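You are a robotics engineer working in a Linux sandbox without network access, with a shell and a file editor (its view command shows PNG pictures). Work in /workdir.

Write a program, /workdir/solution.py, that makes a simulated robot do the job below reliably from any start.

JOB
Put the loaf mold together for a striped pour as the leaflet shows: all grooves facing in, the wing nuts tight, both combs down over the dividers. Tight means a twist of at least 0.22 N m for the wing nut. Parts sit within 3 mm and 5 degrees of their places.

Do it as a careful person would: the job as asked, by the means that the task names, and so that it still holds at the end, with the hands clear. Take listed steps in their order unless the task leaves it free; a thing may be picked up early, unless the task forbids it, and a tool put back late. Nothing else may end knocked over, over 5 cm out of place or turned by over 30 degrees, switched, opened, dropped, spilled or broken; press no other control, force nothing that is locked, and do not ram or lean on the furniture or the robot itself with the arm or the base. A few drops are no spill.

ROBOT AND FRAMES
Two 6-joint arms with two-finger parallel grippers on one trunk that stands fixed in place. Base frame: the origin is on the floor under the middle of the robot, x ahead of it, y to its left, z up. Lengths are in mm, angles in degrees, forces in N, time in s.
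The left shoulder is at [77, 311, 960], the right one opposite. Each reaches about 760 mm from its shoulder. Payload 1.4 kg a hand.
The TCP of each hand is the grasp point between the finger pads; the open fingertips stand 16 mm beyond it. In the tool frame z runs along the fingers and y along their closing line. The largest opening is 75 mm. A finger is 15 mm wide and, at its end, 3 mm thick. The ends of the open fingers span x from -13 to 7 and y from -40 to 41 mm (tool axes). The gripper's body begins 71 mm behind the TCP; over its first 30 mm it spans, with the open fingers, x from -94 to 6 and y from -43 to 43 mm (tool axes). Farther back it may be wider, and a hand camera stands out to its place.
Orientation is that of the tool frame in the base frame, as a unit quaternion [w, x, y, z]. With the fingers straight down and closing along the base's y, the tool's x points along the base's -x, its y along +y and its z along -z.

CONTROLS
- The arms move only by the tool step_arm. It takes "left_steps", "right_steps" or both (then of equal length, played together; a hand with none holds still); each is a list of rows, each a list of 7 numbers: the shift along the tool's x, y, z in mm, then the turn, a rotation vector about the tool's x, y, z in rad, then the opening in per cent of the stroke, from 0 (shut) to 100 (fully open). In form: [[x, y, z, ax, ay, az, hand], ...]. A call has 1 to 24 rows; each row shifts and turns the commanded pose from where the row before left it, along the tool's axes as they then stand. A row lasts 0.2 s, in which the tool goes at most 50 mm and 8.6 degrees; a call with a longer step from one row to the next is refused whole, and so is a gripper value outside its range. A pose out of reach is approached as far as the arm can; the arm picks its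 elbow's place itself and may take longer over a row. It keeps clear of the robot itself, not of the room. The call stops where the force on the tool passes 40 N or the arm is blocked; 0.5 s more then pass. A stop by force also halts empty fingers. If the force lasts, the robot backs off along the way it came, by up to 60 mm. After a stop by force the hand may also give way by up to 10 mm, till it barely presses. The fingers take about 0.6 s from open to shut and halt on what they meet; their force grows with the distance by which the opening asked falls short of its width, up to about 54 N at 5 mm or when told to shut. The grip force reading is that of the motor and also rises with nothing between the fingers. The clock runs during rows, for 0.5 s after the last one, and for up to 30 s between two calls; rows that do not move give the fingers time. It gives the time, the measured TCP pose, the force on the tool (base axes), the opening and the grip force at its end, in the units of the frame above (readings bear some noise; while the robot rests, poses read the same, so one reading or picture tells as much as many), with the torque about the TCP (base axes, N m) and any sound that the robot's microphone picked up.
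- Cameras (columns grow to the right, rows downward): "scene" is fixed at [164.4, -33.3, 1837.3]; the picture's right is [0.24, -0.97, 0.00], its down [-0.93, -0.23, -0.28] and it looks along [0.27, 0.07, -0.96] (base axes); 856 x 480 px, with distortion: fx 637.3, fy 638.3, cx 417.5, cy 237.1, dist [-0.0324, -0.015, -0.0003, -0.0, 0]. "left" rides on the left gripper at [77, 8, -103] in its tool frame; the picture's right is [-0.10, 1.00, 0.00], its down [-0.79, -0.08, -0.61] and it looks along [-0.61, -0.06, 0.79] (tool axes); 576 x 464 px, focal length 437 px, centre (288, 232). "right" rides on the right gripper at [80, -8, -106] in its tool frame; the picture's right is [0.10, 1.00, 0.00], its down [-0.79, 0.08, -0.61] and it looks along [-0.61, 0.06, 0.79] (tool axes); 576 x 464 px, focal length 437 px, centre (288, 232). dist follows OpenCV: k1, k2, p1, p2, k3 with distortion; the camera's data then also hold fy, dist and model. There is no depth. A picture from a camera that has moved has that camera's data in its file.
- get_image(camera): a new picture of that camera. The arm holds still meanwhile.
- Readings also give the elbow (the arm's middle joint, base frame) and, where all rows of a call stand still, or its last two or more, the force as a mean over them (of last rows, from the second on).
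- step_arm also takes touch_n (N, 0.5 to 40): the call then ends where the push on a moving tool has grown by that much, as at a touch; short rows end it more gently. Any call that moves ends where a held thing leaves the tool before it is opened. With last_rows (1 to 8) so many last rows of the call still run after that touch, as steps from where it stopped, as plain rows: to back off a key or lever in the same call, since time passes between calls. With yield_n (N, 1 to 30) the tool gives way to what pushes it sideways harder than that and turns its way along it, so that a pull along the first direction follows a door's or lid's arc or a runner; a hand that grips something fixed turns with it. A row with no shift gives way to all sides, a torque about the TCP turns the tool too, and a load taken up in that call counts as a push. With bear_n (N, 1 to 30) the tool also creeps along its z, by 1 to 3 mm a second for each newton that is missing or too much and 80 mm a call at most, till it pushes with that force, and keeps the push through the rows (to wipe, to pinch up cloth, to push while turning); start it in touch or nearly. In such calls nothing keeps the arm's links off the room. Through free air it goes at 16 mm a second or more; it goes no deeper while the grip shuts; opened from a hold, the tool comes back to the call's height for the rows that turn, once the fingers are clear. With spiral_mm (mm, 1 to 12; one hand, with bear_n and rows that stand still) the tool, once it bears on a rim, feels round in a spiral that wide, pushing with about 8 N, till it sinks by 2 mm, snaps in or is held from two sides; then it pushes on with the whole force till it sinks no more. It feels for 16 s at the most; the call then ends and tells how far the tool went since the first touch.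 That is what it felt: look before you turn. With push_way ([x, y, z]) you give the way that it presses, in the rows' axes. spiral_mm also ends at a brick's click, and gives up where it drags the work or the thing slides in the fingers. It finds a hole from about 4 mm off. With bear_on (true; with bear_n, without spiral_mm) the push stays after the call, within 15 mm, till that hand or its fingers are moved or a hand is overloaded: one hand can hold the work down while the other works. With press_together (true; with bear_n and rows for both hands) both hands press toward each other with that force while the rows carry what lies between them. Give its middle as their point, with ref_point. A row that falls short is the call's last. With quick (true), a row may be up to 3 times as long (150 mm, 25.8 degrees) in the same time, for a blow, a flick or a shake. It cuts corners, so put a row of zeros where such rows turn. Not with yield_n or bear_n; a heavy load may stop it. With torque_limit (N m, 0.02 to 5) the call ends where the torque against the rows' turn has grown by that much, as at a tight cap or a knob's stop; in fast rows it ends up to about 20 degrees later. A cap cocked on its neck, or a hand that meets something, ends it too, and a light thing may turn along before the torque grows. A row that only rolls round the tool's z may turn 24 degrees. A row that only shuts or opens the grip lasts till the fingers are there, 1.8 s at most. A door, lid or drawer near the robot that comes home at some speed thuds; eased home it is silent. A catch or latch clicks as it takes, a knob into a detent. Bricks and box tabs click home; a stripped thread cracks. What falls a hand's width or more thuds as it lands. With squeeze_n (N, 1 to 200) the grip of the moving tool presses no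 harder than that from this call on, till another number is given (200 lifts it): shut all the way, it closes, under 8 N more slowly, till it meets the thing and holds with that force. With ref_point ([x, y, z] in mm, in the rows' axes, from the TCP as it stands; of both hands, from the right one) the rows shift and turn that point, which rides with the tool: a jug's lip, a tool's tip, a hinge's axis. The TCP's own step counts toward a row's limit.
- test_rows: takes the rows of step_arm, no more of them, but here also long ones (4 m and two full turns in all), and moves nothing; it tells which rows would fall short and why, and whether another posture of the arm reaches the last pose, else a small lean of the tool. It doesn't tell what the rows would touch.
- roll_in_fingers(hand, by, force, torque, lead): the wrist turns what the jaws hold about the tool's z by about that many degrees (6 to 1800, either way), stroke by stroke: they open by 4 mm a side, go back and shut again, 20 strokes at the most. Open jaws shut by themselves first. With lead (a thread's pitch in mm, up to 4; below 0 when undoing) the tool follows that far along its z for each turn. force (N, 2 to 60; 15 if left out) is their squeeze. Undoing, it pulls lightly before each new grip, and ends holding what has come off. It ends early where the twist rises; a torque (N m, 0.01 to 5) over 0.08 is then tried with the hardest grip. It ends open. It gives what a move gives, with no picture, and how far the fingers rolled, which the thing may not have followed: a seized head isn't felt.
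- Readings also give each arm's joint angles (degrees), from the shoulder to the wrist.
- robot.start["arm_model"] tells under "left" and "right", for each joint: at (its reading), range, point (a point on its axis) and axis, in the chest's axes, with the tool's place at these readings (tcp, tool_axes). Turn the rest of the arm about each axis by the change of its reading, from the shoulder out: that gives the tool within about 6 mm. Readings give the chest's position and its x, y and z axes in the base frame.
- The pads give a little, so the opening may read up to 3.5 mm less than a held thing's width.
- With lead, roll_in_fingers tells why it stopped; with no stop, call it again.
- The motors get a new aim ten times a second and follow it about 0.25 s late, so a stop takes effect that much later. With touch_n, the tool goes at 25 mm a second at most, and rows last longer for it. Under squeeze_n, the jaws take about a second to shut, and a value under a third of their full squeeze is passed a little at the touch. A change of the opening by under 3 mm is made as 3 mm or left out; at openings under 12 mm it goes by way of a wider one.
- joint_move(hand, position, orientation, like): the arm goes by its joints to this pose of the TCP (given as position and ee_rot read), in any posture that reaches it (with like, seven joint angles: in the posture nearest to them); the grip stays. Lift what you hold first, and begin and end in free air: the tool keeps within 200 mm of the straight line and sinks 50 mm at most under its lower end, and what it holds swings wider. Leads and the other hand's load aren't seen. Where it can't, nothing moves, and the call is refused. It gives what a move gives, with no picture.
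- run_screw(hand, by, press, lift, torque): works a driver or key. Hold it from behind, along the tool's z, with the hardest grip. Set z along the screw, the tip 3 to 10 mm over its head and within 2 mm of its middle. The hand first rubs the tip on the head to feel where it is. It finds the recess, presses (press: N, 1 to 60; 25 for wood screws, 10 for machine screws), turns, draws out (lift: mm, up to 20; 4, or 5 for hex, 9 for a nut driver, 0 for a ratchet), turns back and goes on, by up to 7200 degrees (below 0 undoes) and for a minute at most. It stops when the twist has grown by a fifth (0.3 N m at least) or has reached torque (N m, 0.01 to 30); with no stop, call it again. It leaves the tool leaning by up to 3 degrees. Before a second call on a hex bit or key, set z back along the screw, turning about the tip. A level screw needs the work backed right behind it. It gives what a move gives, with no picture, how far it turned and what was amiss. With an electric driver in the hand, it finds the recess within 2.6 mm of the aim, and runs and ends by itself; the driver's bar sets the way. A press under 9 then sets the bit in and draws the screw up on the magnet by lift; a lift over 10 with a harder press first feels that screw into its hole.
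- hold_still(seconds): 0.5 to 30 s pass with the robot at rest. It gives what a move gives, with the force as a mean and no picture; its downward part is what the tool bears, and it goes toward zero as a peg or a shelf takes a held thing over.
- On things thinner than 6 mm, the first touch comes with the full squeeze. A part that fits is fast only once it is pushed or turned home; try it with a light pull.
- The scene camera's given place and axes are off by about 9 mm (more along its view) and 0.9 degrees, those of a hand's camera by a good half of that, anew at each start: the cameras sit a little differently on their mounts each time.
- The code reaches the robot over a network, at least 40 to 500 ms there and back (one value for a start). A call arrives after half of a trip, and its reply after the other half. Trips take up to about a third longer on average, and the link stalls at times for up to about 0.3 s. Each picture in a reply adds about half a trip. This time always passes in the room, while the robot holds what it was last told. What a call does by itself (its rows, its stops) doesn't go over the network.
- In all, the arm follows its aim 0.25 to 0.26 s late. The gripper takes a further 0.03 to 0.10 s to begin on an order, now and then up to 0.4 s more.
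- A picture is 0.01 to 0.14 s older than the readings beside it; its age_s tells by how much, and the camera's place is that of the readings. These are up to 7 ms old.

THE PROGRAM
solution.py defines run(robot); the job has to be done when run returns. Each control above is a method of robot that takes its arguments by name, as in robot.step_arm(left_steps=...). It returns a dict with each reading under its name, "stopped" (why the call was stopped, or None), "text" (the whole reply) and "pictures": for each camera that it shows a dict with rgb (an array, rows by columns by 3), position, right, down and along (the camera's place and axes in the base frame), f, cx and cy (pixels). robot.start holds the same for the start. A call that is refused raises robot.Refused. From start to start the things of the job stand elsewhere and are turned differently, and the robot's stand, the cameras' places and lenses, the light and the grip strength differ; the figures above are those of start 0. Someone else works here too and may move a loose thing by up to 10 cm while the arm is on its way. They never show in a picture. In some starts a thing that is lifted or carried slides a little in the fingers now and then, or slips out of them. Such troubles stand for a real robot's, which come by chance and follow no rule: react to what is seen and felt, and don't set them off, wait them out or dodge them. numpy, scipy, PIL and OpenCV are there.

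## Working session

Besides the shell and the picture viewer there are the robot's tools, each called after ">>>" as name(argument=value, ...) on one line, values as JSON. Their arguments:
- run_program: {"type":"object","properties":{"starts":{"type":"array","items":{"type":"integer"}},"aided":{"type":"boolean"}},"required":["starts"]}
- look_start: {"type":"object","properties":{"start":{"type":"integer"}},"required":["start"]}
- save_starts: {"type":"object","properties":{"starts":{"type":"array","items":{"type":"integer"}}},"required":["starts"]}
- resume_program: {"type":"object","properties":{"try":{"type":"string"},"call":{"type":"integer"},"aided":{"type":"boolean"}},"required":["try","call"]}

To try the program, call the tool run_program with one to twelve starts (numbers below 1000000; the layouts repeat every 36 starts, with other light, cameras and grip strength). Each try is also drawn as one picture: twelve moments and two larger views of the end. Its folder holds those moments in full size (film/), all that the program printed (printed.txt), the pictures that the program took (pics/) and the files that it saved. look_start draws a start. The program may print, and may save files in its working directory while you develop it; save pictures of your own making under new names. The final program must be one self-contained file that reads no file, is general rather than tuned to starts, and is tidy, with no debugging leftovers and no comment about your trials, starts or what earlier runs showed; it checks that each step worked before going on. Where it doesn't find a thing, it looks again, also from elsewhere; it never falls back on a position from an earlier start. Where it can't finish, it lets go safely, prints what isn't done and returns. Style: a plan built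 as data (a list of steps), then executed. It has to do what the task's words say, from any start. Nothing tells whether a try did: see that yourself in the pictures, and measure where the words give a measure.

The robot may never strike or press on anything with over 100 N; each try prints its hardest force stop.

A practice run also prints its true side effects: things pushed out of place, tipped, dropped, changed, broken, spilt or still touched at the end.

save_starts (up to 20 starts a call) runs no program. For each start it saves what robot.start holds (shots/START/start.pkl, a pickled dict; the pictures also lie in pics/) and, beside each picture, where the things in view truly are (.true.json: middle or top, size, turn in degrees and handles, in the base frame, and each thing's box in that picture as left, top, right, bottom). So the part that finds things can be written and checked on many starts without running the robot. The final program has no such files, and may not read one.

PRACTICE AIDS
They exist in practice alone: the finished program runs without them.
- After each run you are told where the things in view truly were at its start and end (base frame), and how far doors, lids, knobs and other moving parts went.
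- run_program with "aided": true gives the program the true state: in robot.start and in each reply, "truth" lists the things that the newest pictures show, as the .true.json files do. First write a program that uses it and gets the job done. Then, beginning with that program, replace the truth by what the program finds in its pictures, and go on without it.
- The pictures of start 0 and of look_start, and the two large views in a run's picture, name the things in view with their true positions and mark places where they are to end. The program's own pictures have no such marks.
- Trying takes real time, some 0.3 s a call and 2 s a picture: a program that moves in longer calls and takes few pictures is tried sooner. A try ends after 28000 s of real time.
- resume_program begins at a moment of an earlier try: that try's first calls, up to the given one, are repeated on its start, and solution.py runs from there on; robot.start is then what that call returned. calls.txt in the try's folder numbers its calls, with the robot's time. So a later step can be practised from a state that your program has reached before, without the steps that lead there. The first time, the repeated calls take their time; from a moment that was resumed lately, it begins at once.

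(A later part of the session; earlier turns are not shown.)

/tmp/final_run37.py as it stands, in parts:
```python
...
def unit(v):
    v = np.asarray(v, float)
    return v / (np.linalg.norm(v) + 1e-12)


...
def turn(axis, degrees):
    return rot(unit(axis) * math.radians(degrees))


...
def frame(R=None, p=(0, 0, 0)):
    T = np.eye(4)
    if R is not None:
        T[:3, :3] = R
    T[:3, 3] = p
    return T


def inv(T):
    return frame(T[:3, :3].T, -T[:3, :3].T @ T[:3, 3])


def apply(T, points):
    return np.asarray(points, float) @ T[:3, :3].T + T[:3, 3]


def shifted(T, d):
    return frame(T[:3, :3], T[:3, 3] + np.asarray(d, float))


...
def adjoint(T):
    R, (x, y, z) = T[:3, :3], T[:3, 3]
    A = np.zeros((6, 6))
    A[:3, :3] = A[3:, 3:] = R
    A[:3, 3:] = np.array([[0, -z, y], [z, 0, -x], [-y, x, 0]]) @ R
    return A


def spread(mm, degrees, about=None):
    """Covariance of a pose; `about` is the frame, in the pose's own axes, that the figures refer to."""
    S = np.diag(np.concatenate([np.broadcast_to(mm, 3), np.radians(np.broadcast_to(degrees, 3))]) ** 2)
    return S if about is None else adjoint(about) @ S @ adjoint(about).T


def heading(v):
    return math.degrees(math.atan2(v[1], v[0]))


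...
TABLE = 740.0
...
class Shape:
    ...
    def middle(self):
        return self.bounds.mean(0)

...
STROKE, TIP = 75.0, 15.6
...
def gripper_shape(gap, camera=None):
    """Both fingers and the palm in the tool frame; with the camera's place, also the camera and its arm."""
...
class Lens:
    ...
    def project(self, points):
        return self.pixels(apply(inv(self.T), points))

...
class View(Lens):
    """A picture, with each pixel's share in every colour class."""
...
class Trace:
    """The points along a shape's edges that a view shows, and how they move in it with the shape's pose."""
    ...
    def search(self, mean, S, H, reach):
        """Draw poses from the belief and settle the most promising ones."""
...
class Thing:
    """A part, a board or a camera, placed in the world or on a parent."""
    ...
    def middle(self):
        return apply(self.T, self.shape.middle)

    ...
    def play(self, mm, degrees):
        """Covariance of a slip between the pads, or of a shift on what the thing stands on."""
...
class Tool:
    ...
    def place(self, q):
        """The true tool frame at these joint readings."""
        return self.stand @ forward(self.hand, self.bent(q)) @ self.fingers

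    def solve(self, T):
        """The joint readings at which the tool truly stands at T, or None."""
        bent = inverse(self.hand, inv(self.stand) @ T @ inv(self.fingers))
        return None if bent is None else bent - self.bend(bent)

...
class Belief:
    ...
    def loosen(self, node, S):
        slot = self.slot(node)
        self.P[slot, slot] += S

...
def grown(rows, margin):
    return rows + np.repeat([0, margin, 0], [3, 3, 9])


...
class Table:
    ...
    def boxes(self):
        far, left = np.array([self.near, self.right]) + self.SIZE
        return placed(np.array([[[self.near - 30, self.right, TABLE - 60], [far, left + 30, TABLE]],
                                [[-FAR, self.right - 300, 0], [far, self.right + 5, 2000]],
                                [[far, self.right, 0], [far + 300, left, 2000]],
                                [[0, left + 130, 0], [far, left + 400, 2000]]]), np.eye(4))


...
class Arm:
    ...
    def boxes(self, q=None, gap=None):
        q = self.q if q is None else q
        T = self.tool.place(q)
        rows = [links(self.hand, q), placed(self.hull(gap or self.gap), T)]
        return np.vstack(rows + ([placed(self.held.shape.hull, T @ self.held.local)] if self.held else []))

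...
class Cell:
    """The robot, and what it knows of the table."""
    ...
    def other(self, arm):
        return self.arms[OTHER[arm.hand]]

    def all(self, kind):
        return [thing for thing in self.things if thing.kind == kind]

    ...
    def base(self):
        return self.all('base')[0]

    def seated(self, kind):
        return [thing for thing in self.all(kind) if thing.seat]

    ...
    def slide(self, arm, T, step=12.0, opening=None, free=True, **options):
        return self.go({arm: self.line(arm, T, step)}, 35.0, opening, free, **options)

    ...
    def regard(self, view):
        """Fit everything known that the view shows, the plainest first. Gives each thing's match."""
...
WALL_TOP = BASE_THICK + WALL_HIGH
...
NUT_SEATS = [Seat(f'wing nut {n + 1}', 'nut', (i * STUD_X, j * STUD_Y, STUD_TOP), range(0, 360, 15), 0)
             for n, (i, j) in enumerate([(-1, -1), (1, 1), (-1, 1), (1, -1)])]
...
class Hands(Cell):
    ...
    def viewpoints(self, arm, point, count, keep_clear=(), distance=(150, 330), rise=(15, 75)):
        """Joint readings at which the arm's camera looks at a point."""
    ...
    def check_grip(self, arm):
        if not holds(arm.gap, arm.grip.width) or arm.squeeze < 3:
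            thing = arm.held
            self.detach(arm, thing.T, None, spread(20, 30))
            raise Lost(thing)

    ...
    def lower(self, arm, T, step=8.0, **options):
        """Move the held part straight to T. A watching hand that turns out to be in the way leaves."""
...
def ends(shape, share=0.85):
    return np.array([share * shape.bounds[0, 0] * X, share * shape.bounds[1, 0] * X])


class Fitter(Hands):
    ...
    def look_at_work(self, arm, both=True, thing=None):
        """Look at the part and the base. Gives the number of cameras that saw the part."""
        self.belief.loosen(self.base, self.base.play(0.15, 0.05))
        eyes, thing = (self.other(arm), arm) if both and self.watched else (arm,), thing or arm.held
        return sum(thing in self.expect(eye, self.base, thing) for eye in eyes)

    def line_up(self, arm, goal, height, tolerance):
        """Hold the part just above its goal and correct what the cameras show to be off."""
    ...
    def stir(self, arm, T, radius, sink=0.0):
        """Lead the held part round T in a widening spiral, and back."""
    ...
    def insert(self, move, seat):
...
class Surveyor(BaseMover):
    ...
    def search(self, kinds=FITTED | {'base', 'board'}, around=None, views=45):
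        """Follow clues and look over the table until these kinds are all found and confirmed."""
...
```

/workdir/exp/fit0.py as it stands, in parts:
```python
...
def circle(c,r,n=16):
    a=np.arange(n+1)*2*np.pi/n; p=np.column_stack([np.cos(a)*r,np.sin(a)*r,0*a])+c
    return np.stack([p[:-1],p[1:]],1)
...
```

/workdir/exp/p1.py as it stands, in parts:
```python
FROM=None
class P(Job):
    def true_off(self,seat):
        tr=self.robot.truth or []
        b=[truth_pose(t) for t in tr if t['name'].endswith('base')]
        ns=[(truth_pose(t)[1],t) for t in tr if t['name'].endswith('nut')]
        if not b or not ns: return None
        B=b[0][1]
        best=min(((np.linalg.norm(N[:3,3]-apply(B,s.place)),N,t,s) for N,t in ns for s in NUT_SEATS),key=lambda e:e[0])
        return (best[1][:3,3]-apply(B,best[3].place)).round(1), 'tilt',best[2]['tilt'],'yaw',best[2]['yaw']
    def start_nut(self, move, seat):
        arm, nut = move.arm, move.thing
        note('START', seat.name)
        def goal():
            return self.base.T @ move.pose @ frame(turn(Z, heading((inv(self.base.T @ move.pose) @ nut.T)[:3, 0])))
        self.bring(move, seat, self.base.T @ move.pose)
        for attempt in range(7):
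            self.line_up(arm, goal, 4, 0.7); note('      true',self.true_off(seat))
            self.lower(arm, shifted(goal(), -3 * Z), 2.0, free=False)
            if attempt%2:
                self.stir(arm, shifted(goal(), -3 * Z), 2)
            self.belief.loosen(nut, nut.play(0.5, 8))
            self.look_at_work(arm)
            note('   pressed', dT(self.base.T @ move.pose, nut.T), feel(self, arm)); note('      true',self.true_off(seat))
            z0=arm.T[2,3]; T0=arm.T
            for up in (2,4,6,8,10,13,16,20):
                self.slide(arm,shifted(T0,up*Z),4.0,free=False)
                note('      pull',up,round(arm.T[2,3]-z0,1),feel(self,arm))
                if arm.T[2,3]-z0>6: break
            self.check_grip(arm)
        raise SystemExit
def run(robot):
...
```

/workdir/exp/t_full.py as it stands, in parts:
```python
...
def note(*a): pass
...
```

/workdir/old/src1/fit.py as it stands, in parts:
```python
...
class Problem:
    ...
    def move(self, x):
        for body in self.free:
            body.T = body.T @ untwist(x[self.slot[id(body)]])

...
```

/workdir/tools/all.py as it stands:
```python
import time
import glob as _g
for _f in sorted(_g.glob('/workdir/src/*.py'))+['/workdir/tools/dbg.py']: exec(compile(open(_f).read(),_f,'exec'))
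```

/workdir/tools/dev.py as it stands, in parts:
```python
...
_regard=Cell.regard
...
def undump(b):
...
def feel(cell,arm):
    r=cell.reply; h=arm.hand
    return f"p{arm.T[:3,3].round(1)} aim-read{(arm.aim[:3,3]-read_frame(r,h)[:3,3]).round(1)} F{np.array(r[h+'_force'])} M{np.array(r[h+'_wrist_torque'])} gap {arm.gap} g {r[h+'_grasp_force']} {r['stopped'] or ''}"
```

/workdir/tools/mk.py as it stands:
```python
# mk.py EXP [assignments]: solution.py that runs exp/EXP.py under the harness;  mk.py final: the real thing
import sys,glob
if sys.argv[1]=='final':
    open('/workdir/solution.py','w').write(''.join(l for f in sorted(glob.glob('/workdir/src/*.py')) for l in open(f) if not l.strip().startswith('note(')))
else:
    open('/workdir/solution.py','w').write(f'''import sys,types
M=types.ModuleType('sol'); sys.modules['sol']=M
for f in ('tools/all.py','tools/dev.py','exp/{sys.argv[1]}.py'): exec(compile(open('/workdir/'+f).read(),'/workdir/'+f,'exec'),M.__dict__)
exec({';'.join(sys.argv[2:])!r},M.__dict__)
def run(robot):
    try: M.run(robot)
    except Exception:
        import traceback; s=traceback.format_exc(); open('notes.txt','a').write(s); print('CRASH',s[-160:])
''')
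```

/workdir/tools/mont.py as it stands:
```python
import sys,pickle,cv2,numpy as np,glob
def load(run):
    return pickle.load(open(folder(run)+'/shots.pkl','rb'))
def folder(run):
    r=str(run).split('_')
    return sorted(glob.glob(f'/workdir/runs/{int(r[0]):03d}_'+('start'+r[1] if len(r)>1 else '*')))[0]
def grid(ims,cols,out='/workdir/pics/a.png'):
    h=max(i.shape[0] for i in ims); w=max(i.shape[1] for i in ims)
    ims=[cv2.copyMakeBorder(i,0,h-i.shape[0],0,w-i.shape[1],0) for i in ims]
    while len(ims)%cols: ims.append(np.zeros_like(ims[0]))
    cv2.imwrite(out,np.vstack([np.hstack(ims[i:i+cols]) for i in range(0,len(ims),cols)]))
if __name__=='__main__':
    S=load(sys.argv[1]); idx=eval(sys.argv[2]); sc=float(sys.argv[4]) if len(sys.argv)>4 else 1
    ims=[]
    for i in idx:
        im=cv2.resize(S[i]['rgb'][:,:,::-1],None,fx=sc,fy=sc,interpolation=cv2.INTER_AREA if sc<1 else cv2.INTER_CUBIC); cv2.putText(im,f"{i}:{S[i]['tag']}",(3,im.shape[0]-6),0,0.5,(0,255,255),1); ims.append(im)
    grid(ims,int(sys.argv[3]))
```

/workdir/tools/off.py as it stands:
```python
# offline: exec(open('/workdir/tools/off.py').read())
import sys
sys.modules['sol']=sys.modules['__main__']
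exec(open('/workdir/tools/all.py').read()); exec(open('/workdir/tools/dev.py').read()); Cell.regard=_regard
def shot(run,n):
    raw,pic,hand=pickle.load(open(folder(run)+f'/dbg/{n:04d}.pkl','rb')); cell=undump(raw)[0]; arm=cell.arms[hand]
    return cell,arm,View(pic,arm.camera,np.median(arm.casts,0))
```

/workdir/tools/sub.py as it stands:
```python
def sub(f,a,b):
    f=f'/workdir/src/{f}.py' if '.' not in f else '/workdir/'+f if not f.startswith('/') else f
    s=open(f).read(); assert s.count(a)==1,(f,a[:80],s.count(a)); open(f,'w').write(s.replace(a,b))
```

```bash
cd /workdir; cat > exp/t_w2.py <<'E'
import sys; sys.path.insert(0,'/workdir/tools'); A=sys.argv[1:]
exec(open('/workdir/tools/off.py').read())
from mont import folder
def doubts(cell,arm,eye,nut,pts,q):
    others=[(gripper_shape(arm.gap),arm.T)]; fingers,prior=gripper_shape(STROKE),np.linalg.inv(spread(2,2))
    T=eye.tool.place(q); eye.lens.camera=Thing('camera',T@eye.camera.local); row=[]
    for thing in (nut,cell.base):
        solids=others+[(fingers,T)]+[(t.shape,t.T) for t in cell.things if t is not thing and t.parent]
        tr=Trace(eye.lens,thing.shape,thing.T,solids,10.0); H=prior.copy(); tot=0
        if tr.count:
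            w=tr.weight/(1+0.16*np.bincount(tr.edge,tr.weight))[tr.edge]; H+=(tr.J.T*w)@tr.J
        for p in apply(inv(thing.T),pts):
            Ad=adjoint(frame(None,-p))[:3]; tot+=np.trace(Ad@np.linalg.solve(H,Ad.T))
        row+=[round(tr.seen),round(float(tot),1)]
    return row
for run in eval(A[0]):
  L=open(folder(run)+'/notes.txt').read(); have=sorted(int(f[-8:-4]) for f in glob.glob(folder(run)+'/dbg/*.pkl'))
  for m in list(re.finditer(r'\[(\d+)\] START',L))[:4]:
    n=next(k for k in have if k>int(m[1]))
    cell=undump(pickle.load(open(folder(run)+f'/dbg/{n:04d}.pkl','rb'))[0])[0]; cell.__class__=Job
    arm=next(a for a in cell.arms.values() if a.held); eye=cell.other(arm); nut=arm.held
    seat=min(NUT_SEATS,key=lambda s:np.linalg.norm(apply(cell.base.T,s.place)-nut.middle))
    goal=frame(nut.T[:3,:3],apply(cell.base.T,seat.place))
    keep=[grown(arm.boxes(arm.tool.solve(goal@inv(nut.local)),48),18)]
    pts=apply(goal,ends(nut.shape)); out=[]
    for kw in eval(A[1]):
        V=[q for q in cell.viewpoints(eye,pts.mean(0),24,keep,**kw) if q is not eye.q]
        R=sorted((doubts(cell,arm,eye,nut,pts,q) for q in V),key=lambda r:r[1]+r[3]); out.append((len(V),R[:1]))
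    print(run,n,arm.hand[0],nut.middle[:2].round(),out,flush=True)
E
python exp/t_w2.py "['35_184','35_215','35_180','35_189']" "[{},{'distance':(300,480)},{'distance':(300,480),'rise':(5,50)}]"
```

```text
35_184 749 r [334. 116.] [(4, [[44, 6.9, 76, 3.0]]), (24, [[36, 9.3, 75, 3.3]]), (24, [[32, 9.6, 73, 2.3]])]
35_184 790 r [338. 116.] [(0, []), (21, [[10, 10.9, 74, 2.5]]), (24, [[25, 9.9, 75, 2.2]])]
35_184 837 r [337. 115.] [(4, [[20, 10.2, 70, 3.0]]), (24, [[24, 10.6, 64, 3.3]]), (24, [[24, 10.2, 74, 2.7]])]
35_184 917 r [338. 114.] [(12, [[42, 6.0, 81, 1.8]]), (24, [[32, 9.3, 70, 2.3]]), (24, [[31, 9.7, 74, 2.6]])]
35_215 552 r [455. -53.] [(8, [[31, 9.0, 18, 5.7]]), (24, [[25, 10.0, 49, 5.3]]), (24, [[22, 10.2, 33, 4.2]])]
35_215 712 r [320.  90.] [(4, [[38, 8.4, 40, 3.5]]), (24, [[26, 10.3, 70, 3.4]]), (24, [[28, 9.9, 60, 3.6]])]
35_215 906 r [334. -65.] [(2, [[32, 9.0, 50, 23.7]]), (24, [[27, 9.7, 39, 5.3]]), (24, [[21, 10.2, 70, 3.2]])]
35_215 1082 r [442. 101.] [(17, [[18, 10.7, 65, 2.7]]), (24, [[17, 11.1, 45, 5.4]]), (24, [[24, 10.5, 44, 5.9]])]
35_180 579 r [400.  24.] [(17, [[20, 10.5, 34, 4.4]]), (24, [[14, 11.6, 63, 3.6]]), (24, [[26, 10.0, 38, 4.8]])]
35_180 746 r [305. 195.] [(3, [[24, 10.0, 82, 2.7]]), (5, [[29, 9.8, 75, 3.0]]), (4, [[28, 10.1, 74, 3.5]])]
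35_180 895 r [281.  37.] [(10, [[39, 8.0, 37, 24.0]]), (24, [[25, 10.1, 32, 7.0]]), (24, [[24, 10.7, 46, 6.6]])]
35_180 1041 r [425. 179.] [(24, [[31, 9.5, 39, 6.1]]), (24, [[14, 11.3, 72, 3.2]]), (24, [[8, 11.4, 63, 3.1]])]
35_189 488 r [414.  37.] [(2, [[10, 11.1, 3, 17.2]]), (24, [[20, 10.5, 25, 6.3]]), (24, [[4, 12.1, 35, 4.9]])]
35_189 634 r [287. 188.] [(1, [[31, 9.2, 57, 3.6]]), (3, [[24, 10.5, 69, 5.7]]), (4, [[31, 9.4, 68, 3.2]])]
35_189 783 r [290.  35.] [(0, []), (24, [[31, 9.7, 47, 6.6]]), (24, [[28, 10.3, 25, 6.8]])]
35_189 937 r [410. 194.] [(22, [[9, 10.9, 88, 1.8]]), (24, [[8, 11.6, 56, 3.9]]), (24, [[24, 10.4, 66, 2.8]])]
```

```bash
cd /workdir; python - <<'E'
import sys; sys.path.insert(0,'/workdir/tools')
from sub import sub
sub('h_hands','''        for q in sorted(self.viewpoints(arm, np.mean(points, 0), 24, keep_clear), key=doubt)[:4]:
''','''        choice = [q for distance in ((150, 320), (320, 480)) for q in self.viewpoints(arm, np.mean(points, 0), 18, keep_clear, distance)]
        for q in sorted(choice, key=doubt)[:6]:
''')
import glob,cv2,os,numpy as np
from mont import folder,grid
n=lambda f:int(os.path.basename(f).split('_')[0])
fs=sorted((f for f in glob.glob(folder('37_217')+'/pics/*left.png') if 1675<=n(f)<=1800),key=n)[:40]; ims=[]
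for f in fs:
    im=cv2.resize(cv2.imread(f)[130:250,230:370],None,fx=1.25,fy=1.25,interpolation=cv2.INTER_CUBIC); cv2.putText(im,str(n(f)),(2,14),0,.5,(0,255,255),2); ims.append(im)
grid(ims,8)
E
sed -n '1610,1680p' runs/037_start217/calls.txt | awk '{printf "%s%s ", $1, substr($4,1,1)}'
```

```text
1610s 1611g 1612s 1613g 1614s 1615s 1616s 1617s 1618g 1619s 1620s 1621g 1622g 1623g 1624s 1625g 1626g 1627s 1628g 1629s 1630g 1631s 1632g 1633s 1634g 1635g 1636s 1637s 1638g 1639g 1640s 1641g 1642s 1643g 1644s 1645g 1646s 1647s 1648g 1649g 1650s 1651s 1652s 1653g 1654g 1655s 1656g 1657s 1658g 1659s 1660g 1661s 1662s 1663g 1664g 1665s 1666s 1667s 1668s 1669g 1670g 1671s 1672g 1673s 1674g 1675s 1676s 1677g 1678g 1679s 1680s 
```

View /workdir/pics/a.png

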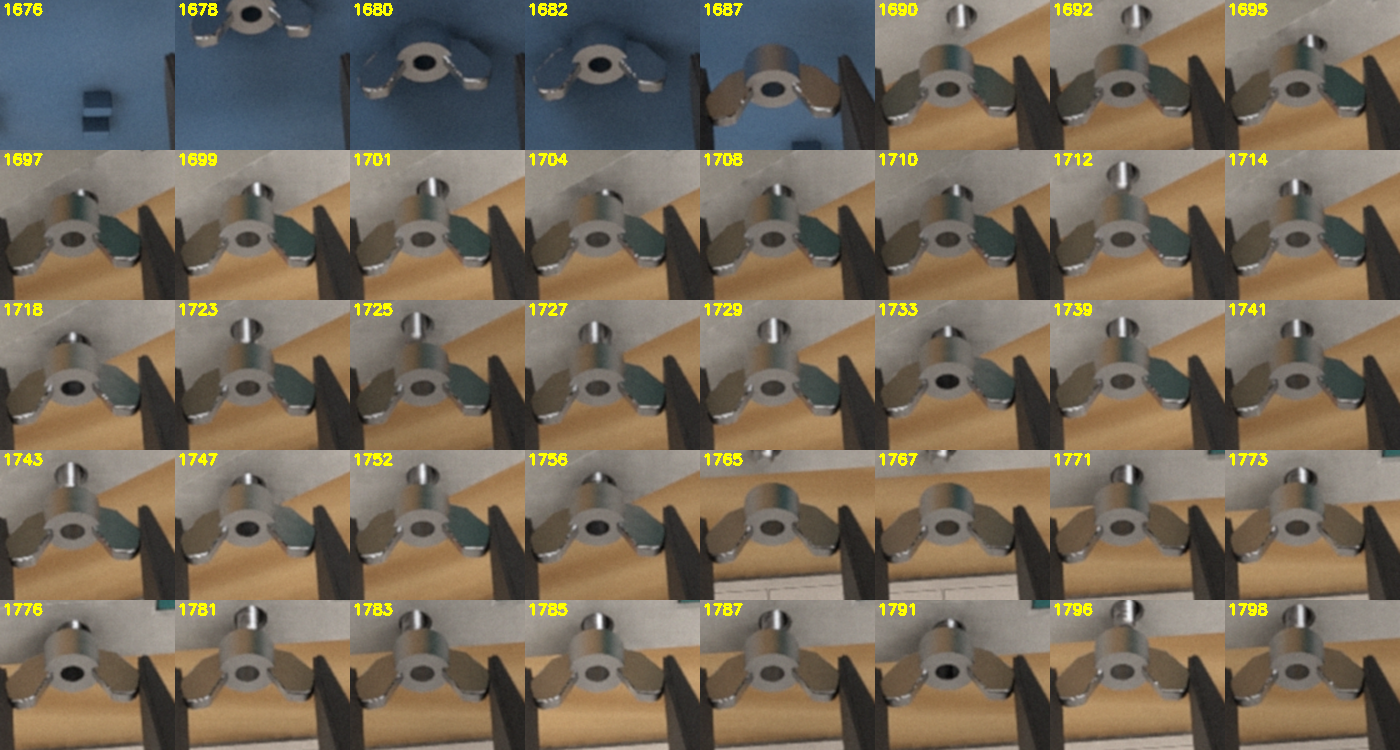

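```bash
cd /workdir; python - <<'E'
s=open('exp/p1.py').read()
a=s.index("        for attempt in range(7):"); b=s.index("        raise SystemExit")
s=s[:a]+'''        for attempt,off in enumerate((0,0,2.5,0,-2.5,0,0,1.5,0)):
            self.line_up(arm, goal, 4, 0.7)
            G=shifted(goal(), -3 * Z+off*X)
            self.lower(arm, G, 2.0, free=False)
            if attempt%2: self.stir(arm, G, 2)
            self.belief.loosen(nut, nut.play(0.5, 8))
            eyes=self.look_at_work(arm)
            note('   pressed', dT(self.base.T @ move.pose, nut.T), eyes, feel(self, arm)); note('      true',self.true_off(seat))
            T0=arm.T; way=unit(T0[:3,1]*[1,1,0]); P=[]
            for d in (6,-6,0):
                self.slide(arm,shifted(T0,d*way-2*Z),4.0,free=False); P.append(((arm.T-T0)[:3,3]@way).round(1)); note('      side',d,P[-1],feel(self,arm))
            self.look_at_work(arm,False); note('      true',self.true_off(seat))
            z0=arm.T[2,3]; T0=arm.T; R=[]
            for up in (4,6,8,10,13,16):
                self.slide(arm,shifted(T0,up*Z),4.0,free=False); R.append(round(float(arm.T[2,3]-z0),1))
                if arm.T[2,3]-z0>5: break
            note('      pulls',R)
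            self.check_grip(arm)
'''+s[b:]
s=s.replace('class P(Job)','class Q(Job)')
open('exp/p1.py','w').write(s)
E
python tools/mk.py p1 "FROM=('35_184',734)"
```

```text
(no output)
```

>>> resume_program(try="035_start184", call=734, aided=true)

```text
start 184: the program ran to its end; ended at 1238 s after 169 calls; force stops 0; side effects: mo nut is still touched; picture: runs/038_start184/film.png
truly, at the start (base frame, mm): mold base middle [502.0, 29.0, 789.0], turned 17.0 degrees; long wall middle [503.0, 548.0, 751.0], turned -168.0 degrees; grooved end plate middle [591.0, 324.0, 783.0], turned -87.0 degrees; long wall middle [523.0, 394.0, 783.0], turned 3.0 degrees; grooved end plate middle [461.0, 318.0, 783.0], turned -87.0 degrees; divider middle [560.0, -164.0, 790.0], turned 0.0 degrees; divider middle [560.0, -204.0, 790.0], turned 0.0 degrees; divider middle [560.0, -244.0, 790.0], turned 0.0 degrees; spacer comb middle [574.0, -300.0, 767.0], turned -90.0 degrees; spacer comb middle [574.0, -345.0, 767.0], turned -90.0 degrees; wing nut middle [621.0, -388.0, 750.0], turned -93.0 degrees; wing nut middle [457.0, -294.0, 755.0], turned 142.0 degrees; wing nut middle [378.0, -184.0, 747.0], turned -155.0 degrees; wing nut middle [471.0, -392.0, 747.0], turned 150.0 degrees; mold wall board middle [524.0, 366.0, 750.0], turned -87.0 degrees; mold divider board middle [535.0, -260.0, 754.0], turned -90.0 degrees
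truly, at the end (base frame, mm): mold base middle [397.0, 28.0, 789.0], turned 83.0 degrees; long wall middle [458.0, 20.0, 796.0], turned -97.0 degrees; grooved end plate middle [411.0, 134.0, 796.0], turned 83.0 degrees; long wall middle [337.0, 36.0, 796.0], turned 83.0 degrees; grooved end plate middle [384.0, -78.0, 796.0], turned -98.0 degrees; divider middle [560.0, -164.0, 790.0], turned 0.0 degrees; divider middle [560.0, -204.0, 790.0], turned 0.0 degrees; divider middle [560.0, -244.0, 790.0], turned 0.0 degrees; spacer comb middle [574.0, -300.0, 767.0], turned -90.0 degrees; spacer comb middle [574.0, -345.0, 767.0], turned -90.0 degrees; wing nut middle [558.0, -422.0, 749.0], turned -114.0 degrees; wing nut middle [347.0, 112.0, 854.0], turned 33.0 degrees; wing nut middle [436.0, -346.0, 757.0], turned 169.0 degrees; wing nut middle [485.0, -436.0, 749.0], turned -162.0 degrees; mold wall board middle [524.0, 366.0, 750.0], turned -87.0 degrees; mold divider board middle [535.0, -260.0, 754.0], turned -90.0 degrees
```

```bash
cd /workdir; grep -v "votes\|line up" runs/038_start184/notes.txt | sed 's/M\[[^]]*\] //; s/  */ /g; s/aim-read\[[^]]*\] //' | cut -c1-130
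```

```text
[734] TAKE nut right [ 411.99 -453.81 749.81] lean 4 [ 0. 0. -1.] 35.0
[742] at grip [ 0.74 0.54 1.04 0.14 0.08 -0.24]
[744] shut p[ 412.9 -455. 758.5] F[-0.6 0.8 0.6] gap 34.4 g 18.4 
[745] lifted p[ 413.8 -455.8 802.9] F[-0.7 0.2 -0.6] gap 34.4 g 18.1 
[746] in hand [ 0.13 0.17 -0.07 0.67 -0.27 0.06]
[746] START wing nut 1
[758] pressed [ 0.63 -0.04 -0.47 -0.13 0.38 0.65] 2 p[340. 113.3 857.3] F[-1.1 -0.2 0.5] gap 34.4 g 18.1 
[758] true (array([2.6, 0.3, 0. ]), 'tilt', 1, 'yaw', 38.0)
[759] side 6 5.2 p[344.6 116. 856.5] F[ 0.3 -0.7 0.4] gap 34.4 g 18.3 
[760] side -6 -1.2 p[338.7 113.1 858. ] F[2.6 2.3 0.4] gap 34.4 g 18.0 
[761] side 0 0.5 p[340.3 113.9 856.7] F[-1. -1.8 -0.8] gap 34.4 g 17.7 
[762] true (array([3.6, 1.3, 0. ]), 'tilt', 1, 'yaw', 38.0)
[765] pulls [2.5, 2.8, 6.0]
[772] pressed [ 1.33 1.12 -0.87 1.77 0.32 0.58] 2 p[340.2 114.2 856.8] F[-0.7 -1.4 -0.3] gap 34.4 g 17.7 
[772] true (array([2.6, 1.3, 0. ]), 'tilt', 0, 'yaw', 38.0)
[773] side 6 4.4 p[344. 116.4 856.3] F[-3.3 -1.7 0.3] gap 34.4 g 18.4 
[774] side -6 -1.7 p[338.4 113.8 857.5] F[2.5 2.6 0.3] gap 34.4 g 17.8 
[775] side 0 -3.6 p[338. 111.2 856.4] F[-1.6 -3. -0.7] gap 34.4 g 17.9 
[776] true (array([-0.4, 0.3, -1. ]), 'tilt', 0, 'yaw', 37.0)
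[779] pulls [1.1, 2.5, 10.6]
[791] pressed [ 1.54 -1.54 -0.14 -0.62 -1.56 0.86] 2 p[342.4 112.6 858.4] F[ 0.4 -0.2 1.3] gap 34.4 g 18.5 
[791] true (array([4.6, 0.3, 0. ]), 'tilt', 1, 'yaw', 37.0)
[792] side 6 3.7 p[345.2 115.1 857.8] F[-2.3 -1.9 -0.8] gap 34.4 g 18.0 
[793] side -6 -2.6 p[339.2 112.6 858.1] F[1.1 0.3 1. ] gap 34.4 g 18.0 
[794] side 0 0.0 p[342.6 112.4 858.2] F[ 0. 1.5 -0.5] gap 34.4 g 18.1 
[795] true (array([4.6, 1.3, 0. ]), 'tilt', 1, 'yaw', 37.0)
[796] pulls [7.5]
[807] pressed [ 0.52 1.71 -0.21 0.37 1.59 -0.01] 2 p[340.5 114.8 858.1] F[-1. -2. -0.9] gap 34.4 g 17.8 
[807] true (array([2.6, 2.3, 0. ]), 'tilt', 1, 'yaw', 37.0)
[808] side 6 4.0 p[343.8 117. 857.5] F[ 0.3 -1.7 0.2] gap 34.4 g 18.1 
[809] side -6 -3.4 p[336.5 114.4 858.3] F[0.8 1.2 1.9] gap 34.4 g 18.2 
[810] side 0 -1.0 p[339.6 114.4 857.7] F[-0.7 -0.8 0.2] gap 34.4 g 18.0 
[811] true (array([0.6, 3.3, 0. ]), 'tilt', 1, 'yaw', 37.0)
[814] pulls [3.0, 4.4, 7.3]
[826] pressed [-0.34 0.33 -0.11 0.08 -1.64 0.13] 2 p[339.7 112.8 858.1] F[1.8 2.1 2.3] gap 34.4 g 18.3 
[826] true (array([1.6, 0.3, 0. ]), 'tilt', 1, 'yaw', 36.0)
[827] side 6 6.1 p[344.9 115.9 857.6] F[-1. -1.3 -0.9] gap 34.4 g 17.9 
[828] side -6 -4.3 p[335. 111.8 857.6] F[1.4 1.3 0.4] gap 34.4 g 18.2 
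[829] side 0 -2.4 p[338. 111. 857.1] F[-1.7 -1.2 -0.5] gap 34.4 g 18.0 
[830] true (array([ 0. , 0.1, -1. ]), 'tilt', 0, 'yaw', 35.0)
[832] pulls [4.5, 8.9]
[845] pressed [ 0.05 0.13 -0.06 1.16 0.35 -2.22] 2 p[339.5 112.8 858.2] F[ 0.3 -0.6 2.4] gap 34.4 g 17.7 
[845] true (array([3. , 1.1, 0. ]), 'tilt', 1, 'yaw', 35.0)
[846] side 6 4.0 p[343.5 114.2 858.2] F[-1.1 -1.9 0.9] gap 34.4 g 18.2 
[847] side -6 -0.1 p[338.9 113.6 858.9] F[1.7 2.2 1.9] gap 34.4 g 17.8 
[848] side 0 -0.1 p[338.9 113.4 857.8] F[-2.2 -1.6 0.7] gap 34.4 g 18.3 
[849] true (array([4. , 2.1, 0. ]), 'tilt', 1, 'yaw', 35.0)
[853] pulls [1.0, 2.6, 3.9, 7.4]
[859] pressed [-3.04 1.41 -1.07 0.23 0.01 -2.3 ] 2 p[336.2 112.1 858.5] F[0.3 0.2 3.8] gap 34.4 g 18.0 
[859] true (array([0. , 1.1, 0. ]), 'tilt', 0, 'yaw', 35.0)
[860] side 6 1.5 p[338.6 111.3 858.1] F[-3. -3.9 0.9] gap 34.4 g 17.7 
[861] side -6 -2.4 p[333.5 111.7 858.7] F[1.7 0.1 1.7] gap 34.4 g 17.5 
[862] side 0 -0.5 p[336.7 110.6 858. ] F[-2.4 -2. -0.3] gap 34.4 g 17.9 
[863] true (array([0. , 0.1, 1. ]), 'tilt', 1, 'yaw', 35.0)
[866] pulls [1.1, 1.0, 5.9]
[879] pressed [ 2.44 -0.69 -0.09 0.02 -0.18 -3.02] 2 p[342. 114.3 859.7] F[-0.6 -1.3 0. ] gap 34.4 g 18.6 
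[879] true (array([6. , 1.1, 0. ]), 'tilt', 0, 'yaw', 34.0)
[880] side 6 3.6 p[345.5 115.6 859.6] F[-0.5 -0.4 0. ] gap 34.4 g 18.1 
[881] side -6 -1.7 p[340.2 114. 860.4] F[2.3 1.3 2.4] gap 34.4 g 18.1 
[882] side 0 -1.7 p[340.6 113.4 859.2] F[-2.4 -2.4 0.5] gap 34.4 g 18.2 
[883] true (array([4. , 1.1, 0. ]), 'tilt', 0, 'yaw', 34.0)
[886] pulls [1.2, 1.5, 7.3]
[896] pressed [-0.48 0.3 -0.18 0.44 1.01 -3.77] 2 p[339.4 113.6 859.6] F[ 0.6 -0.9 1.4] gap 34.4 g 18.0 
[896] true (array([3. , 1.1, 0. ]), 'tilt', 1, 'yaw', 34.0)
[897] side 6 4.5 p[343.8 115. 859.5] F[-1.5 -1. -0.1] gap 34.4 g 18.3 
[898] side -6 -4.7 p[334.5 112.5 859.3] F[1.1 1.4 0.7] gap 34.4 g 17.7 
[899] side 0 -2.8 p[337.8 111. 858.8] F[-1.3 -2. 0. ] gap 34.4 g 17.9 
[900] true (array([ 0. , 0.1, -1. ]), 'tilt', 0, 'yaw', 33.0)
[903] pulls [1.3, 1.1, 8.5]
[903] END 
```

```bash
cd /workdir; ls runs/038_start184/dbg | grep pkl | head -12 | tr '\n' ' '; cat > exp/t_stud.py <<'E'
import sys; sys.path.insert(0,'/workdir/tools'); A=sys.argv[1:]
exec(open('/workdir/tools/off.py').read())
from mont import folder,grid
class Q(Job): pass
class P(Job): pass
ims=[]; h=int(A[3]) if len(A)>3 else 35
for n in eval(A[1]):
    raw,pic,hand=pickle.load(open(folder(A[0])+f'/dbg/{n:04d}.pkl','rb')); cell=undump(raw)[0]; arm=cell.arms[hand]
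    view=View(pic,arm.camera,np.median(arm.casts,0)); cell.__class__=Job; Cell.regard(cell,view) if False else _regard(cell,view)
    seat=NUT_SEATS[int(A[2])]; u,v=view.project(apply(cell.base.T,seat.place)[None])[0]
    k=300/(2*h); M=np.array([[k,0,-(u-h)*k],[0,k,-(v-h)*k]]); im=cv2.warpAffine(np.ascontiguousarray(pic['rgb'][...,2::-1]),M,(300,300),flags=cv2.INTER_CUBIC); ov=im.copy()
    for t,col in [(cell.base,(0,0,255))]+[(w,(0,255,0)) for w in cell.seated('wall')]+[(x,(255,128,0)) for x in cell.all('nut')]:
        tr=Trace(view,t.shape,t.T,cell.solids(t),1.5)
        if tr.count:
            for p in tr.uv: cv2.circle(ov,tuple(int(x) for x in (M@[*p,1])),1,col,-1)
    cv2.putText(im,f'{n}{hand[0]}',(3,18),0,.6,(0,255,255),2); ims+=[im,ov]
    print(n,[dT(w.nominal,w.local) for w in cell.seated('wall')],dT(frame(turn(Z,heading(cell.base.T[:3,0])),cell.base.T[:3,3]*[1,1,0]+TABLE*Z),cell.base.T))
grid(ims,4)
E
python exp/t_stud.py 38_184 '[751,752,754,755,757,758]' 0
```

```text
0737.pkl 0739.pkl 0741.pkl 0746.pkl 0749.pkl 0751.pkl 0752.pkl 0754.pkl 0755.pkl 0757.pkl 0758.pkl 0762.pkl 751 [array([-0.58, -0.28, -0.22,  0.32, -0.02,  0.03]), array([-0.72,  0.72, -0.5 , -1.01, -0.32,  0.24])] [ 0.    0.    0.78 -0.01  0.11  0.  ]
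752 [array([-0.54, -0.25, -0.18,  0.34, -0.02,  0.02]), array([-0.71,  0.73, -0.5 , -0.99, -0.32,  0.23])] [ 0.    0.    0.79 -0.03  0.1   0.  ]
754 [array([-0.52, -0.26, -0.14,  0.34, -0.01,  0.02]), array([-0.72,  0.74, -0.48, -0.99, -0.32,  0.23])] [ 0.    0.    0.78 -0.03  0.08  0.  ]
755 [array([-0.49, -0.23, -0.11,  0.35, -0.  ,  0.01]), array([-0.72,  0.73, -0.48, -0.98, -0.31,  0.22])] [ 0.    0.    0.77 -0.04  0.08  0.  ]
757 [array([-0.47, -0.23, -0.08,  0.35,  0.  ,  0.01]), array([-0.73,  0.74, -0.46, -0.98, -0.31,  0.22])] [ 0.    0.    0.77 -0.04  0.07  0.  ]
758 [array([-0.44, -0.22, -0.04,  0.37,  0.01, -0.  ]), array([-0.71,  0.76, -0.46, -0.96, -0.31,  0.21])] [ 0.    0.    0.77 -0.05  0.06  0.  ]
```

View /workdir/pics/a.png

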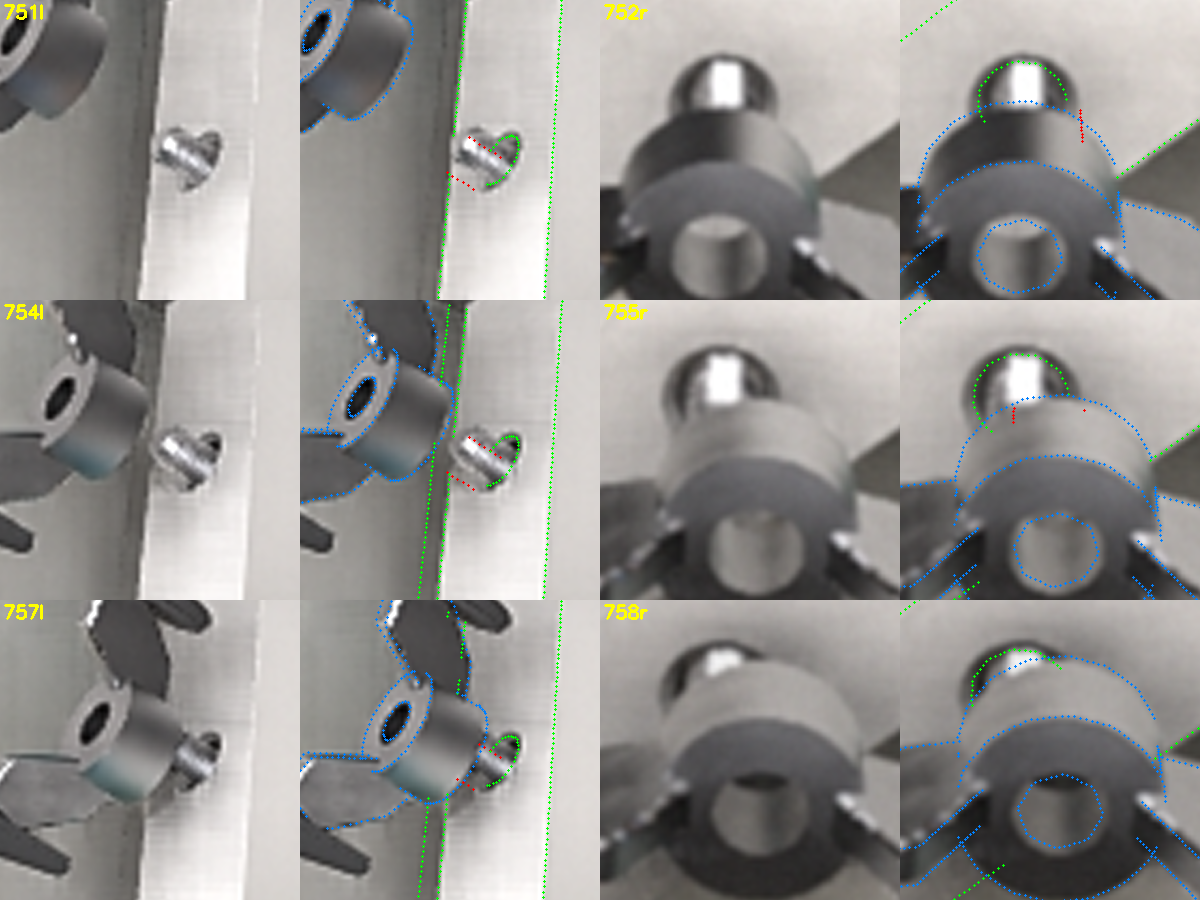

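```bash
cd /workdir; sed -n 100,147p src/b_shapes.py; cat src/d_belief.py; cat > exp/t_hole.py <<'E'
import sys; sys.path.insert(0,'/workdir/tools'); A=sys.argv[1:]
exec(open('/workdir/tools/off.py').read())
for d in sorted(glob.glob('/workdir/runs/035_*')):
    L=open(d+'/notes.txt').read(); out=[]
    for step in (6,8,16):
        m=re.search(rf'\[(\d+)\] STEP {step} ',L)
        if not m: continue
        cell=undump(open(d+f'/ckpt/{int(m[1]):04d}.pkl','rb').read())[0]; row=[]
        for s in NUT_SEATS:
            w=min(cell.seated('wall'),key=lambda w:np.linalg.norm(w.nominal[:3,3]-s.place)); p=s.place*[1,1,0]+WALL_TOP*Z
            row.append(np.linalg.norm((apply(w.local@inv(w.nominal),p)-p)[:2]))
        out.append(np.round(row,1))
    print(d[-3:],*out)
E
python exp/t_hole.py
```

```text
        wall.add_ring(np.array([s * STUD_X, 0, WALL_HIGH]), 3.85, Z)
        wall.add_ring(np.array([s * STUD_X, 0, 0]), 3.85, -Z)
    return wall


def base_shape():
    slab = carved('white', 270, 160, BASE_THICK)
    studs = [(i * STUD_X, j * STUD_Y, BASE_THICK, STUD_TOP - 1, 2.85) for i in BOTH for j in BOTH]
    boxes = [slab.boxes[0]] + [[[x - 2, y - 2, BASE_THICK], [x + 2, y + 2, STUD_TOP]] for x, y, *_ in studs]
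    base = Shape('white', boxes, slab.edges, slab.normals, studs, 0.7)
    base.hull = base.boxes + [[-1, -1, 0], [1, 1, 0]]
    return base


def nut_shape():
    half = WING_THICK / 2
    boxes = [[[-a, -b, 0], [a, b, HUB_HIGH]] for a, b in ((6.7, 3), (5.1, 5.1), (3, 6.7))]
    for s in BOTH:
        for r0, r1, z0, z1 in ((7, 11.5, 5, 12), (9, 15, 9, 16), (11, 17.1, 12, 15), (10.5, 16, 15, 18.8)):
            boxes.append([[min(s * r0, s * r1), -half, z0], [max(s * r0, s * r1), half, z1]])
    nut = Shape('metal', boxes, rods=[(0, 0, 0, HUB_HIGH, HUB_RADIUS)])
    for s in BOTH:
        points = np.array([[s * r, 0, z] for r, z in WING])
            outward = s * unit(np.cross(Y, b - a))
            nut.add_edges([[a + t * half * Y, b + t * half * Y] for t in BOTH], [[t * Y, outward] for t in BOTH])
    for z, face in ((0, -Z), (HUB_HIGH, Z)):
        nut.add_ring(z * Z, HUB_RADIUS, face, rim=True, sides=16)
        nut.add_ring(z * Z, 3.0, face, sides=8)
    nut.bounds = np.array([[-17.5, -HUB_RADIUS, 0], [17.5, HUB_RADIUS, 19.2]])
    nut.hull = np.array([[[-HUB_RADIUS, -HUB_RADIUS, 0], [HUB_RADIUS, HUB_RADIUS, HUB_HIGH]], [[-17.5, -half, 4], [17.5, half, 19.2]]])
    return nut


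# Every part stands on z = 0 with its length along x and its grooves, if any, toward -y.
SHAPES = {
    'base': base_shape(),
    'wall': wall_shape(),
    'plate': carved('teal', 110.6, 11.8, WALL_HIGH, 0.25, [cut(k * LANE, 5, y=(-FAR, -0.8)) for k in (-1, 0, 1)]),
    'divider': carved('pink', 209, 3, 85, 0.3),
    'comb': carved('yellow', 144, 8, 38, 0.7, [cut(k * LANE, 5.4, z=(-FAR, 24)) for k in (-1, 0, 1)]),
    'nut': nut_shape(),
    'board': carved('blue', 280, 240, BOARD_THICK, 1.2),
}
KILOGRAMS = {'wall': 0.35, 'plate': 0.08, 'divider': 0.06, 'comb': 0.04, 'nut': 0.02, 'base': 0.0}


# ---------------------------------------------------------------- shape of the gripper


# ---------------------------------------------------------------- what is believed about the world

class Thing:
    """A part, a board or a camera, placed in the world or on a parent."""

    size = 6

    def __init__(self, kind, local, parent=None):
        self.kind, self.shape, self.local, self.parent = kind, SHAPES.get(kind), local, parent
        self.sightings = self.misses = self.failures = self.votes = 0
        self.seat, self.nominal, self.ends, self.drawn, self.eyes = None, None, np.zeros(2), False, []

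    @property
    def T(self):
        return self.local if self.parent is None else self.parent.T @ self.local

    @property
    def middle(self):
        return apply(self.T, self.shape.middle)

    @property
    def held(self):
        return isinstance(self.parent, Tool)

    def nudge(self, x):
        self.local = self.local @ untwist(x)

    def play(self, mm, degrees):
        """Covariance of a slip between the pads, or of a shift on what the thing stands on."""
        if self.held:
            firm = 0.6 if self.kind == 'nut' else 0.08
            return spread(mm * np.array([1, firm, 1]), degrees * np.array([firm, 1, firm]), inv(self.local) @ frame(None, 5 * Z))
        if self.kind == 'nut' and self.T[2, 2] < 0.8:
            return spread(mm * np.array([1, 0.7, 1]), degrees * np.array([1.5, 1, 1.5]), frame(None, 5 * Z))
        return spread(mm * np.array([1, 1, 0.05]), degrees * np.array([0.05, 0.05, 1]), frame(self.T[:3, :3].T, self.shape.middle))


class Tool:
    """A hand's true frame: its joint readings, corrected by a model of the arm's errors."""

    size = 28
    OFFSET, PLAY, SAG, STAND, FINGERS = slice(0, 6), slice(6, 12), slice(12, 16), slice(16, 22), slice(22, 28)
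    PLAY_SPREAD = 0.12
    SPREAD = np.concatenate([[1, 1.2, 1.2, 2, 2, 2.5], [PLAY_SPREAD] * 6, [0.04, 0.06, 0.3, 0.4],
                             [7, 5, 5], np.radians([0.3, 0.5, 0.3]), [1.5] * 3, np.radians([0.4] * 3)])

    def __init__(self, hand, q):
        self.hand, self.q, self.load, self.parent = hand, q, 0.0, None
        self.errors = np.zeros(self.size)
        self.errors[self.SAG] = 0.05, 0.08, 0.4, 0.5
        self.nudge(0)

    def nudge(self, x):
        self.errors = self.errors + x
        self.stand = frame(None, shoulder(self.hand)) @ untwist(self.errors[self.STAND]) @ frame(None, -shoulder(self.hand))
        self.fingers = untwist(self.errors[self.FINGERS])
        self.T = self.place(self.q)

    def torques(self, q):
        """Rough gravity torques in N m on the second to the fifth joint."""
        a = np.radians(q)
        pitch, yaw = a[1] + a[2] + a[3] - math.pi, a[4] - math.pi / 2
        hand = 0.65 + 1.7 * self.load
        wrist = -(1.0 + 0.7 * self.load + hand * math.cos(yaw)) * math.sin(pitch) + 0.1
        elbow = wrist + (4.5 + 2.5 * self.load) * math.sin(a[1] + a[2] - FORE_BEND)
        return np.array([elbow + (7.6 + 2.6 * self.load) * math.sin(a[1]), elbow, wrist, -hand * math.sin(yaw) * math.cos(pitch)])

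    def bend(self, q):
        bend = self.errors[self.OFFSET] + self.errors[self.PLAY]
        bend[1:5] += self.errors[self.SAG] * self.torques(q)
        return bend

    def bent(self, q):
        return q + self.bend(q + self.bend(q))

    def place(self, q):
        """The true tool frame at these joint readings."""
        return self.stand @ forward(self.hand, self.bent(q)) @ self.fingers

    def solve(self, T):
        """The joint readings at which the tool truly stands at T, or None."""
        bent = inverse(self.hand, inv(self.stand) @ T @ inv(self.fingers))
        return None if bent is None else bent - self.bend(bent)

    def basis(self):
        """How the tool frame moves with each error."""
        bent = self.bent(self.q)
        T, points, axes = chain(self.hand, bent)
        joints = np.radians(np.vstack([(np.cross(axes, T[:3, 3] - points) @ T[:3, :3]).T, (axes @ T[:3, :3]).T]))
        stand = adjoint(inv(T) @ frame(None, shoulder(self.hand)))
        return np.hstack([joints, joints, joints[:, 1:5] * self.torques(bent), stand, np.eye(6)])


class Belief:
    """A Kalman filter over the arms' errors, the cameras' mounts and the poses of all things."""

    def __init__(self):
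        self.nodes, self.P = [], np.zeros((0, 0))

    def slot(self, node):
        start = sum(n.size for n in self.nodes[:self.nodes.index(node)])
        return slice(start, start + node.size)

    def add(self, node, S):
        self.nodes.append(node)
        self.P = np.pad(self.P, (0, node.size))
        self.loosen(node, S)
        return node

    def remove(self, node):
        slot = self.slot(node)
        self.P = np.delete(np.delete(self.P, slot, 0), slot, 1)
        self.nodes.remove(node)

    def loosen(self, node, S):
        slot = self.slot(node)
        self.P[slot, slot] += S

    def put(self, thing, local, parent, S):
        """Forget where a thing was; it now stands at `local` on `parent`."""
        slot = self.slot(thing)
        self.P[slot], self.P[:, slot] = 0, 0
        self.P[slot, slot] = S
        thing.local, thing.parent, thing.misses = local, parent, 0

    def reframe(self, thing, F):
        """The thing is turned by F within the same outline."""
        slot, A = self.slot(thing), adjoint(inv(F))
        self.P[slot] = A @ self.P[slot]
        self.P[:, slot] = self.P[:, slot] @ A.T
        thing.local = thing.local @ F

    def follow(self, tool, q):
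        """Joints that have moved take up their play anew."""
        kept = np.exp(-np.abs(q - tool.q) / 1.5)
        start = self.slot(tool).start
        offset, play = start + np.arange(6), start + 6 + np.arange(6)
        self.P[play] *= kept[:, None]
        self.P[:, play] *= kept
        self.P[play, play] += (1 - kept ** 2) * Tool.PLAY_SPREAD ** 2
        self.P[offset, offset] += (1 - kept) ** 4 * 0.02 ** 2
        tool.errors[Tool.PLAY] *= kept
        tool.q = q
        tool.nudge(0)

    def jacobian(self, node):
        C = np.zeros((6, len(self.P)))
        if isinstance(node, Tool):
            C[:, self.slot(node)] = node.basis()
            return C
        if node.parent is not None:
            C = adjoint(inv(node.local)) @ self.jacobian(node.parent)
        if node in self.nodes:
            C[:, self.slot(node)] = np.eye(6)
        return C

    def relative(self, node, anchor):
        """How a node's pose in the anchor's frame moves with the state."""
        return self.jacobian(node) - adjoint(inv(node.T) @ anchor.T) @ self.jacobian(anchor)

    def covariance(self, node, anchor):
        C = self.relative(node, anchor)
        return C @ self.P @ C.T

    def absorb(self, C, S, shift, information):
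        """Take in a pose that was fitted under the covariance S of the function C of the state."""
        PC = self.P @ C.T
        x = PC @ np.linalg.solve(S, shift)
        self.P -= PC @ information @ np.linalg.solve(np.eye(len(S)) + S @ information, PC.T)
        self.P = (self.P + self.P.T) / 2
        for node in self.nodes:
            node.nudge(x[self.slot(node)])

    def ground(self, thing, z):
        """Take in that a thing rests on a floor at this height, unless it plainly does not."""
        foot = thing.shape.lowest(-thing.T[2, :3])
        C = (thing.T[2, :3] @ adjoint(frame(None, -foot))[:3] @ self.jacobian(thing))[None]
        S, miss = C @ self.P @ C.T, z - apply(thing.T, foot)[2]
        if abs(miss) < 4 + math.sqrt(S[0, 0]):
            self.absorb(C, S, S[0] / (S[0] + 1) * miss, np.eye(1))

    def measure(self, view, thing, solids, trace):
        """Fit a thing in a view; gives the match and a function that takes it in."""
        C = self.relative(thing, view.camera)
        floor = spread(0.3 * trace.scale, 0.05, frame(None, trace.points.mean(0)))
        S = C @ self.P @ C.T + floor
        found = Match(view, thing.shape, thing.T, S, solids, trace)
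        return found, lambda: self.absorb(C, S, found.shift, found.information)
180 [0.9 0.7 0.9 0.9] [0.8 1.  1.5 0.9] [0.9 1.1 1.1 0.8]
181 [1.  0.1 0.3 0.8]
182 [0.5 0.4 0.4 0.7] [0.6 0.8 0.8 0.8] [0.3 0.8 0.8 0.6]
183 [0.7 0.4 0.4 0.7] [0.9 0.2 0.5 0.9] [0.8 0.2 0.5 0.7]
184 [2.8 0.4 0.3 2.2] [2.6 0.9 1.  2. ]
185 [0.6 0.6 0.4 0.6] [0.6 0.9 0.7 0.6] [0.8 1.  0.8 0.8]
187 [1.  0.2 0.3 1. ] [0.9 0.4 0.2 0.8] [0.8 0.3 0.1 0.6]
189 [0.3 0.1 0.1 0.4] [0.4 0.1 0.4 0.4] [0.6 0.2 0.3 0.5]
190 [0.2 1.  1.2 0.2] [0.1 0.9 1.1 0.2] [0.2 1.  1.3 0.1]
200 [1.  1.  1.2 1.1] [0.7 0.9 1.2 0.8] [0.7 0.7 0.6 0.7]
209 [1.  0.7 0.1 0.8] [1.1 0.7 0.4 0.9] [1.1 0.4 0.2 0.9]
215 [1.2 1.  0.7 0.8] [1.3 0.9 0.7 0.8] [1.1 0.9 0.9 0.6]
```

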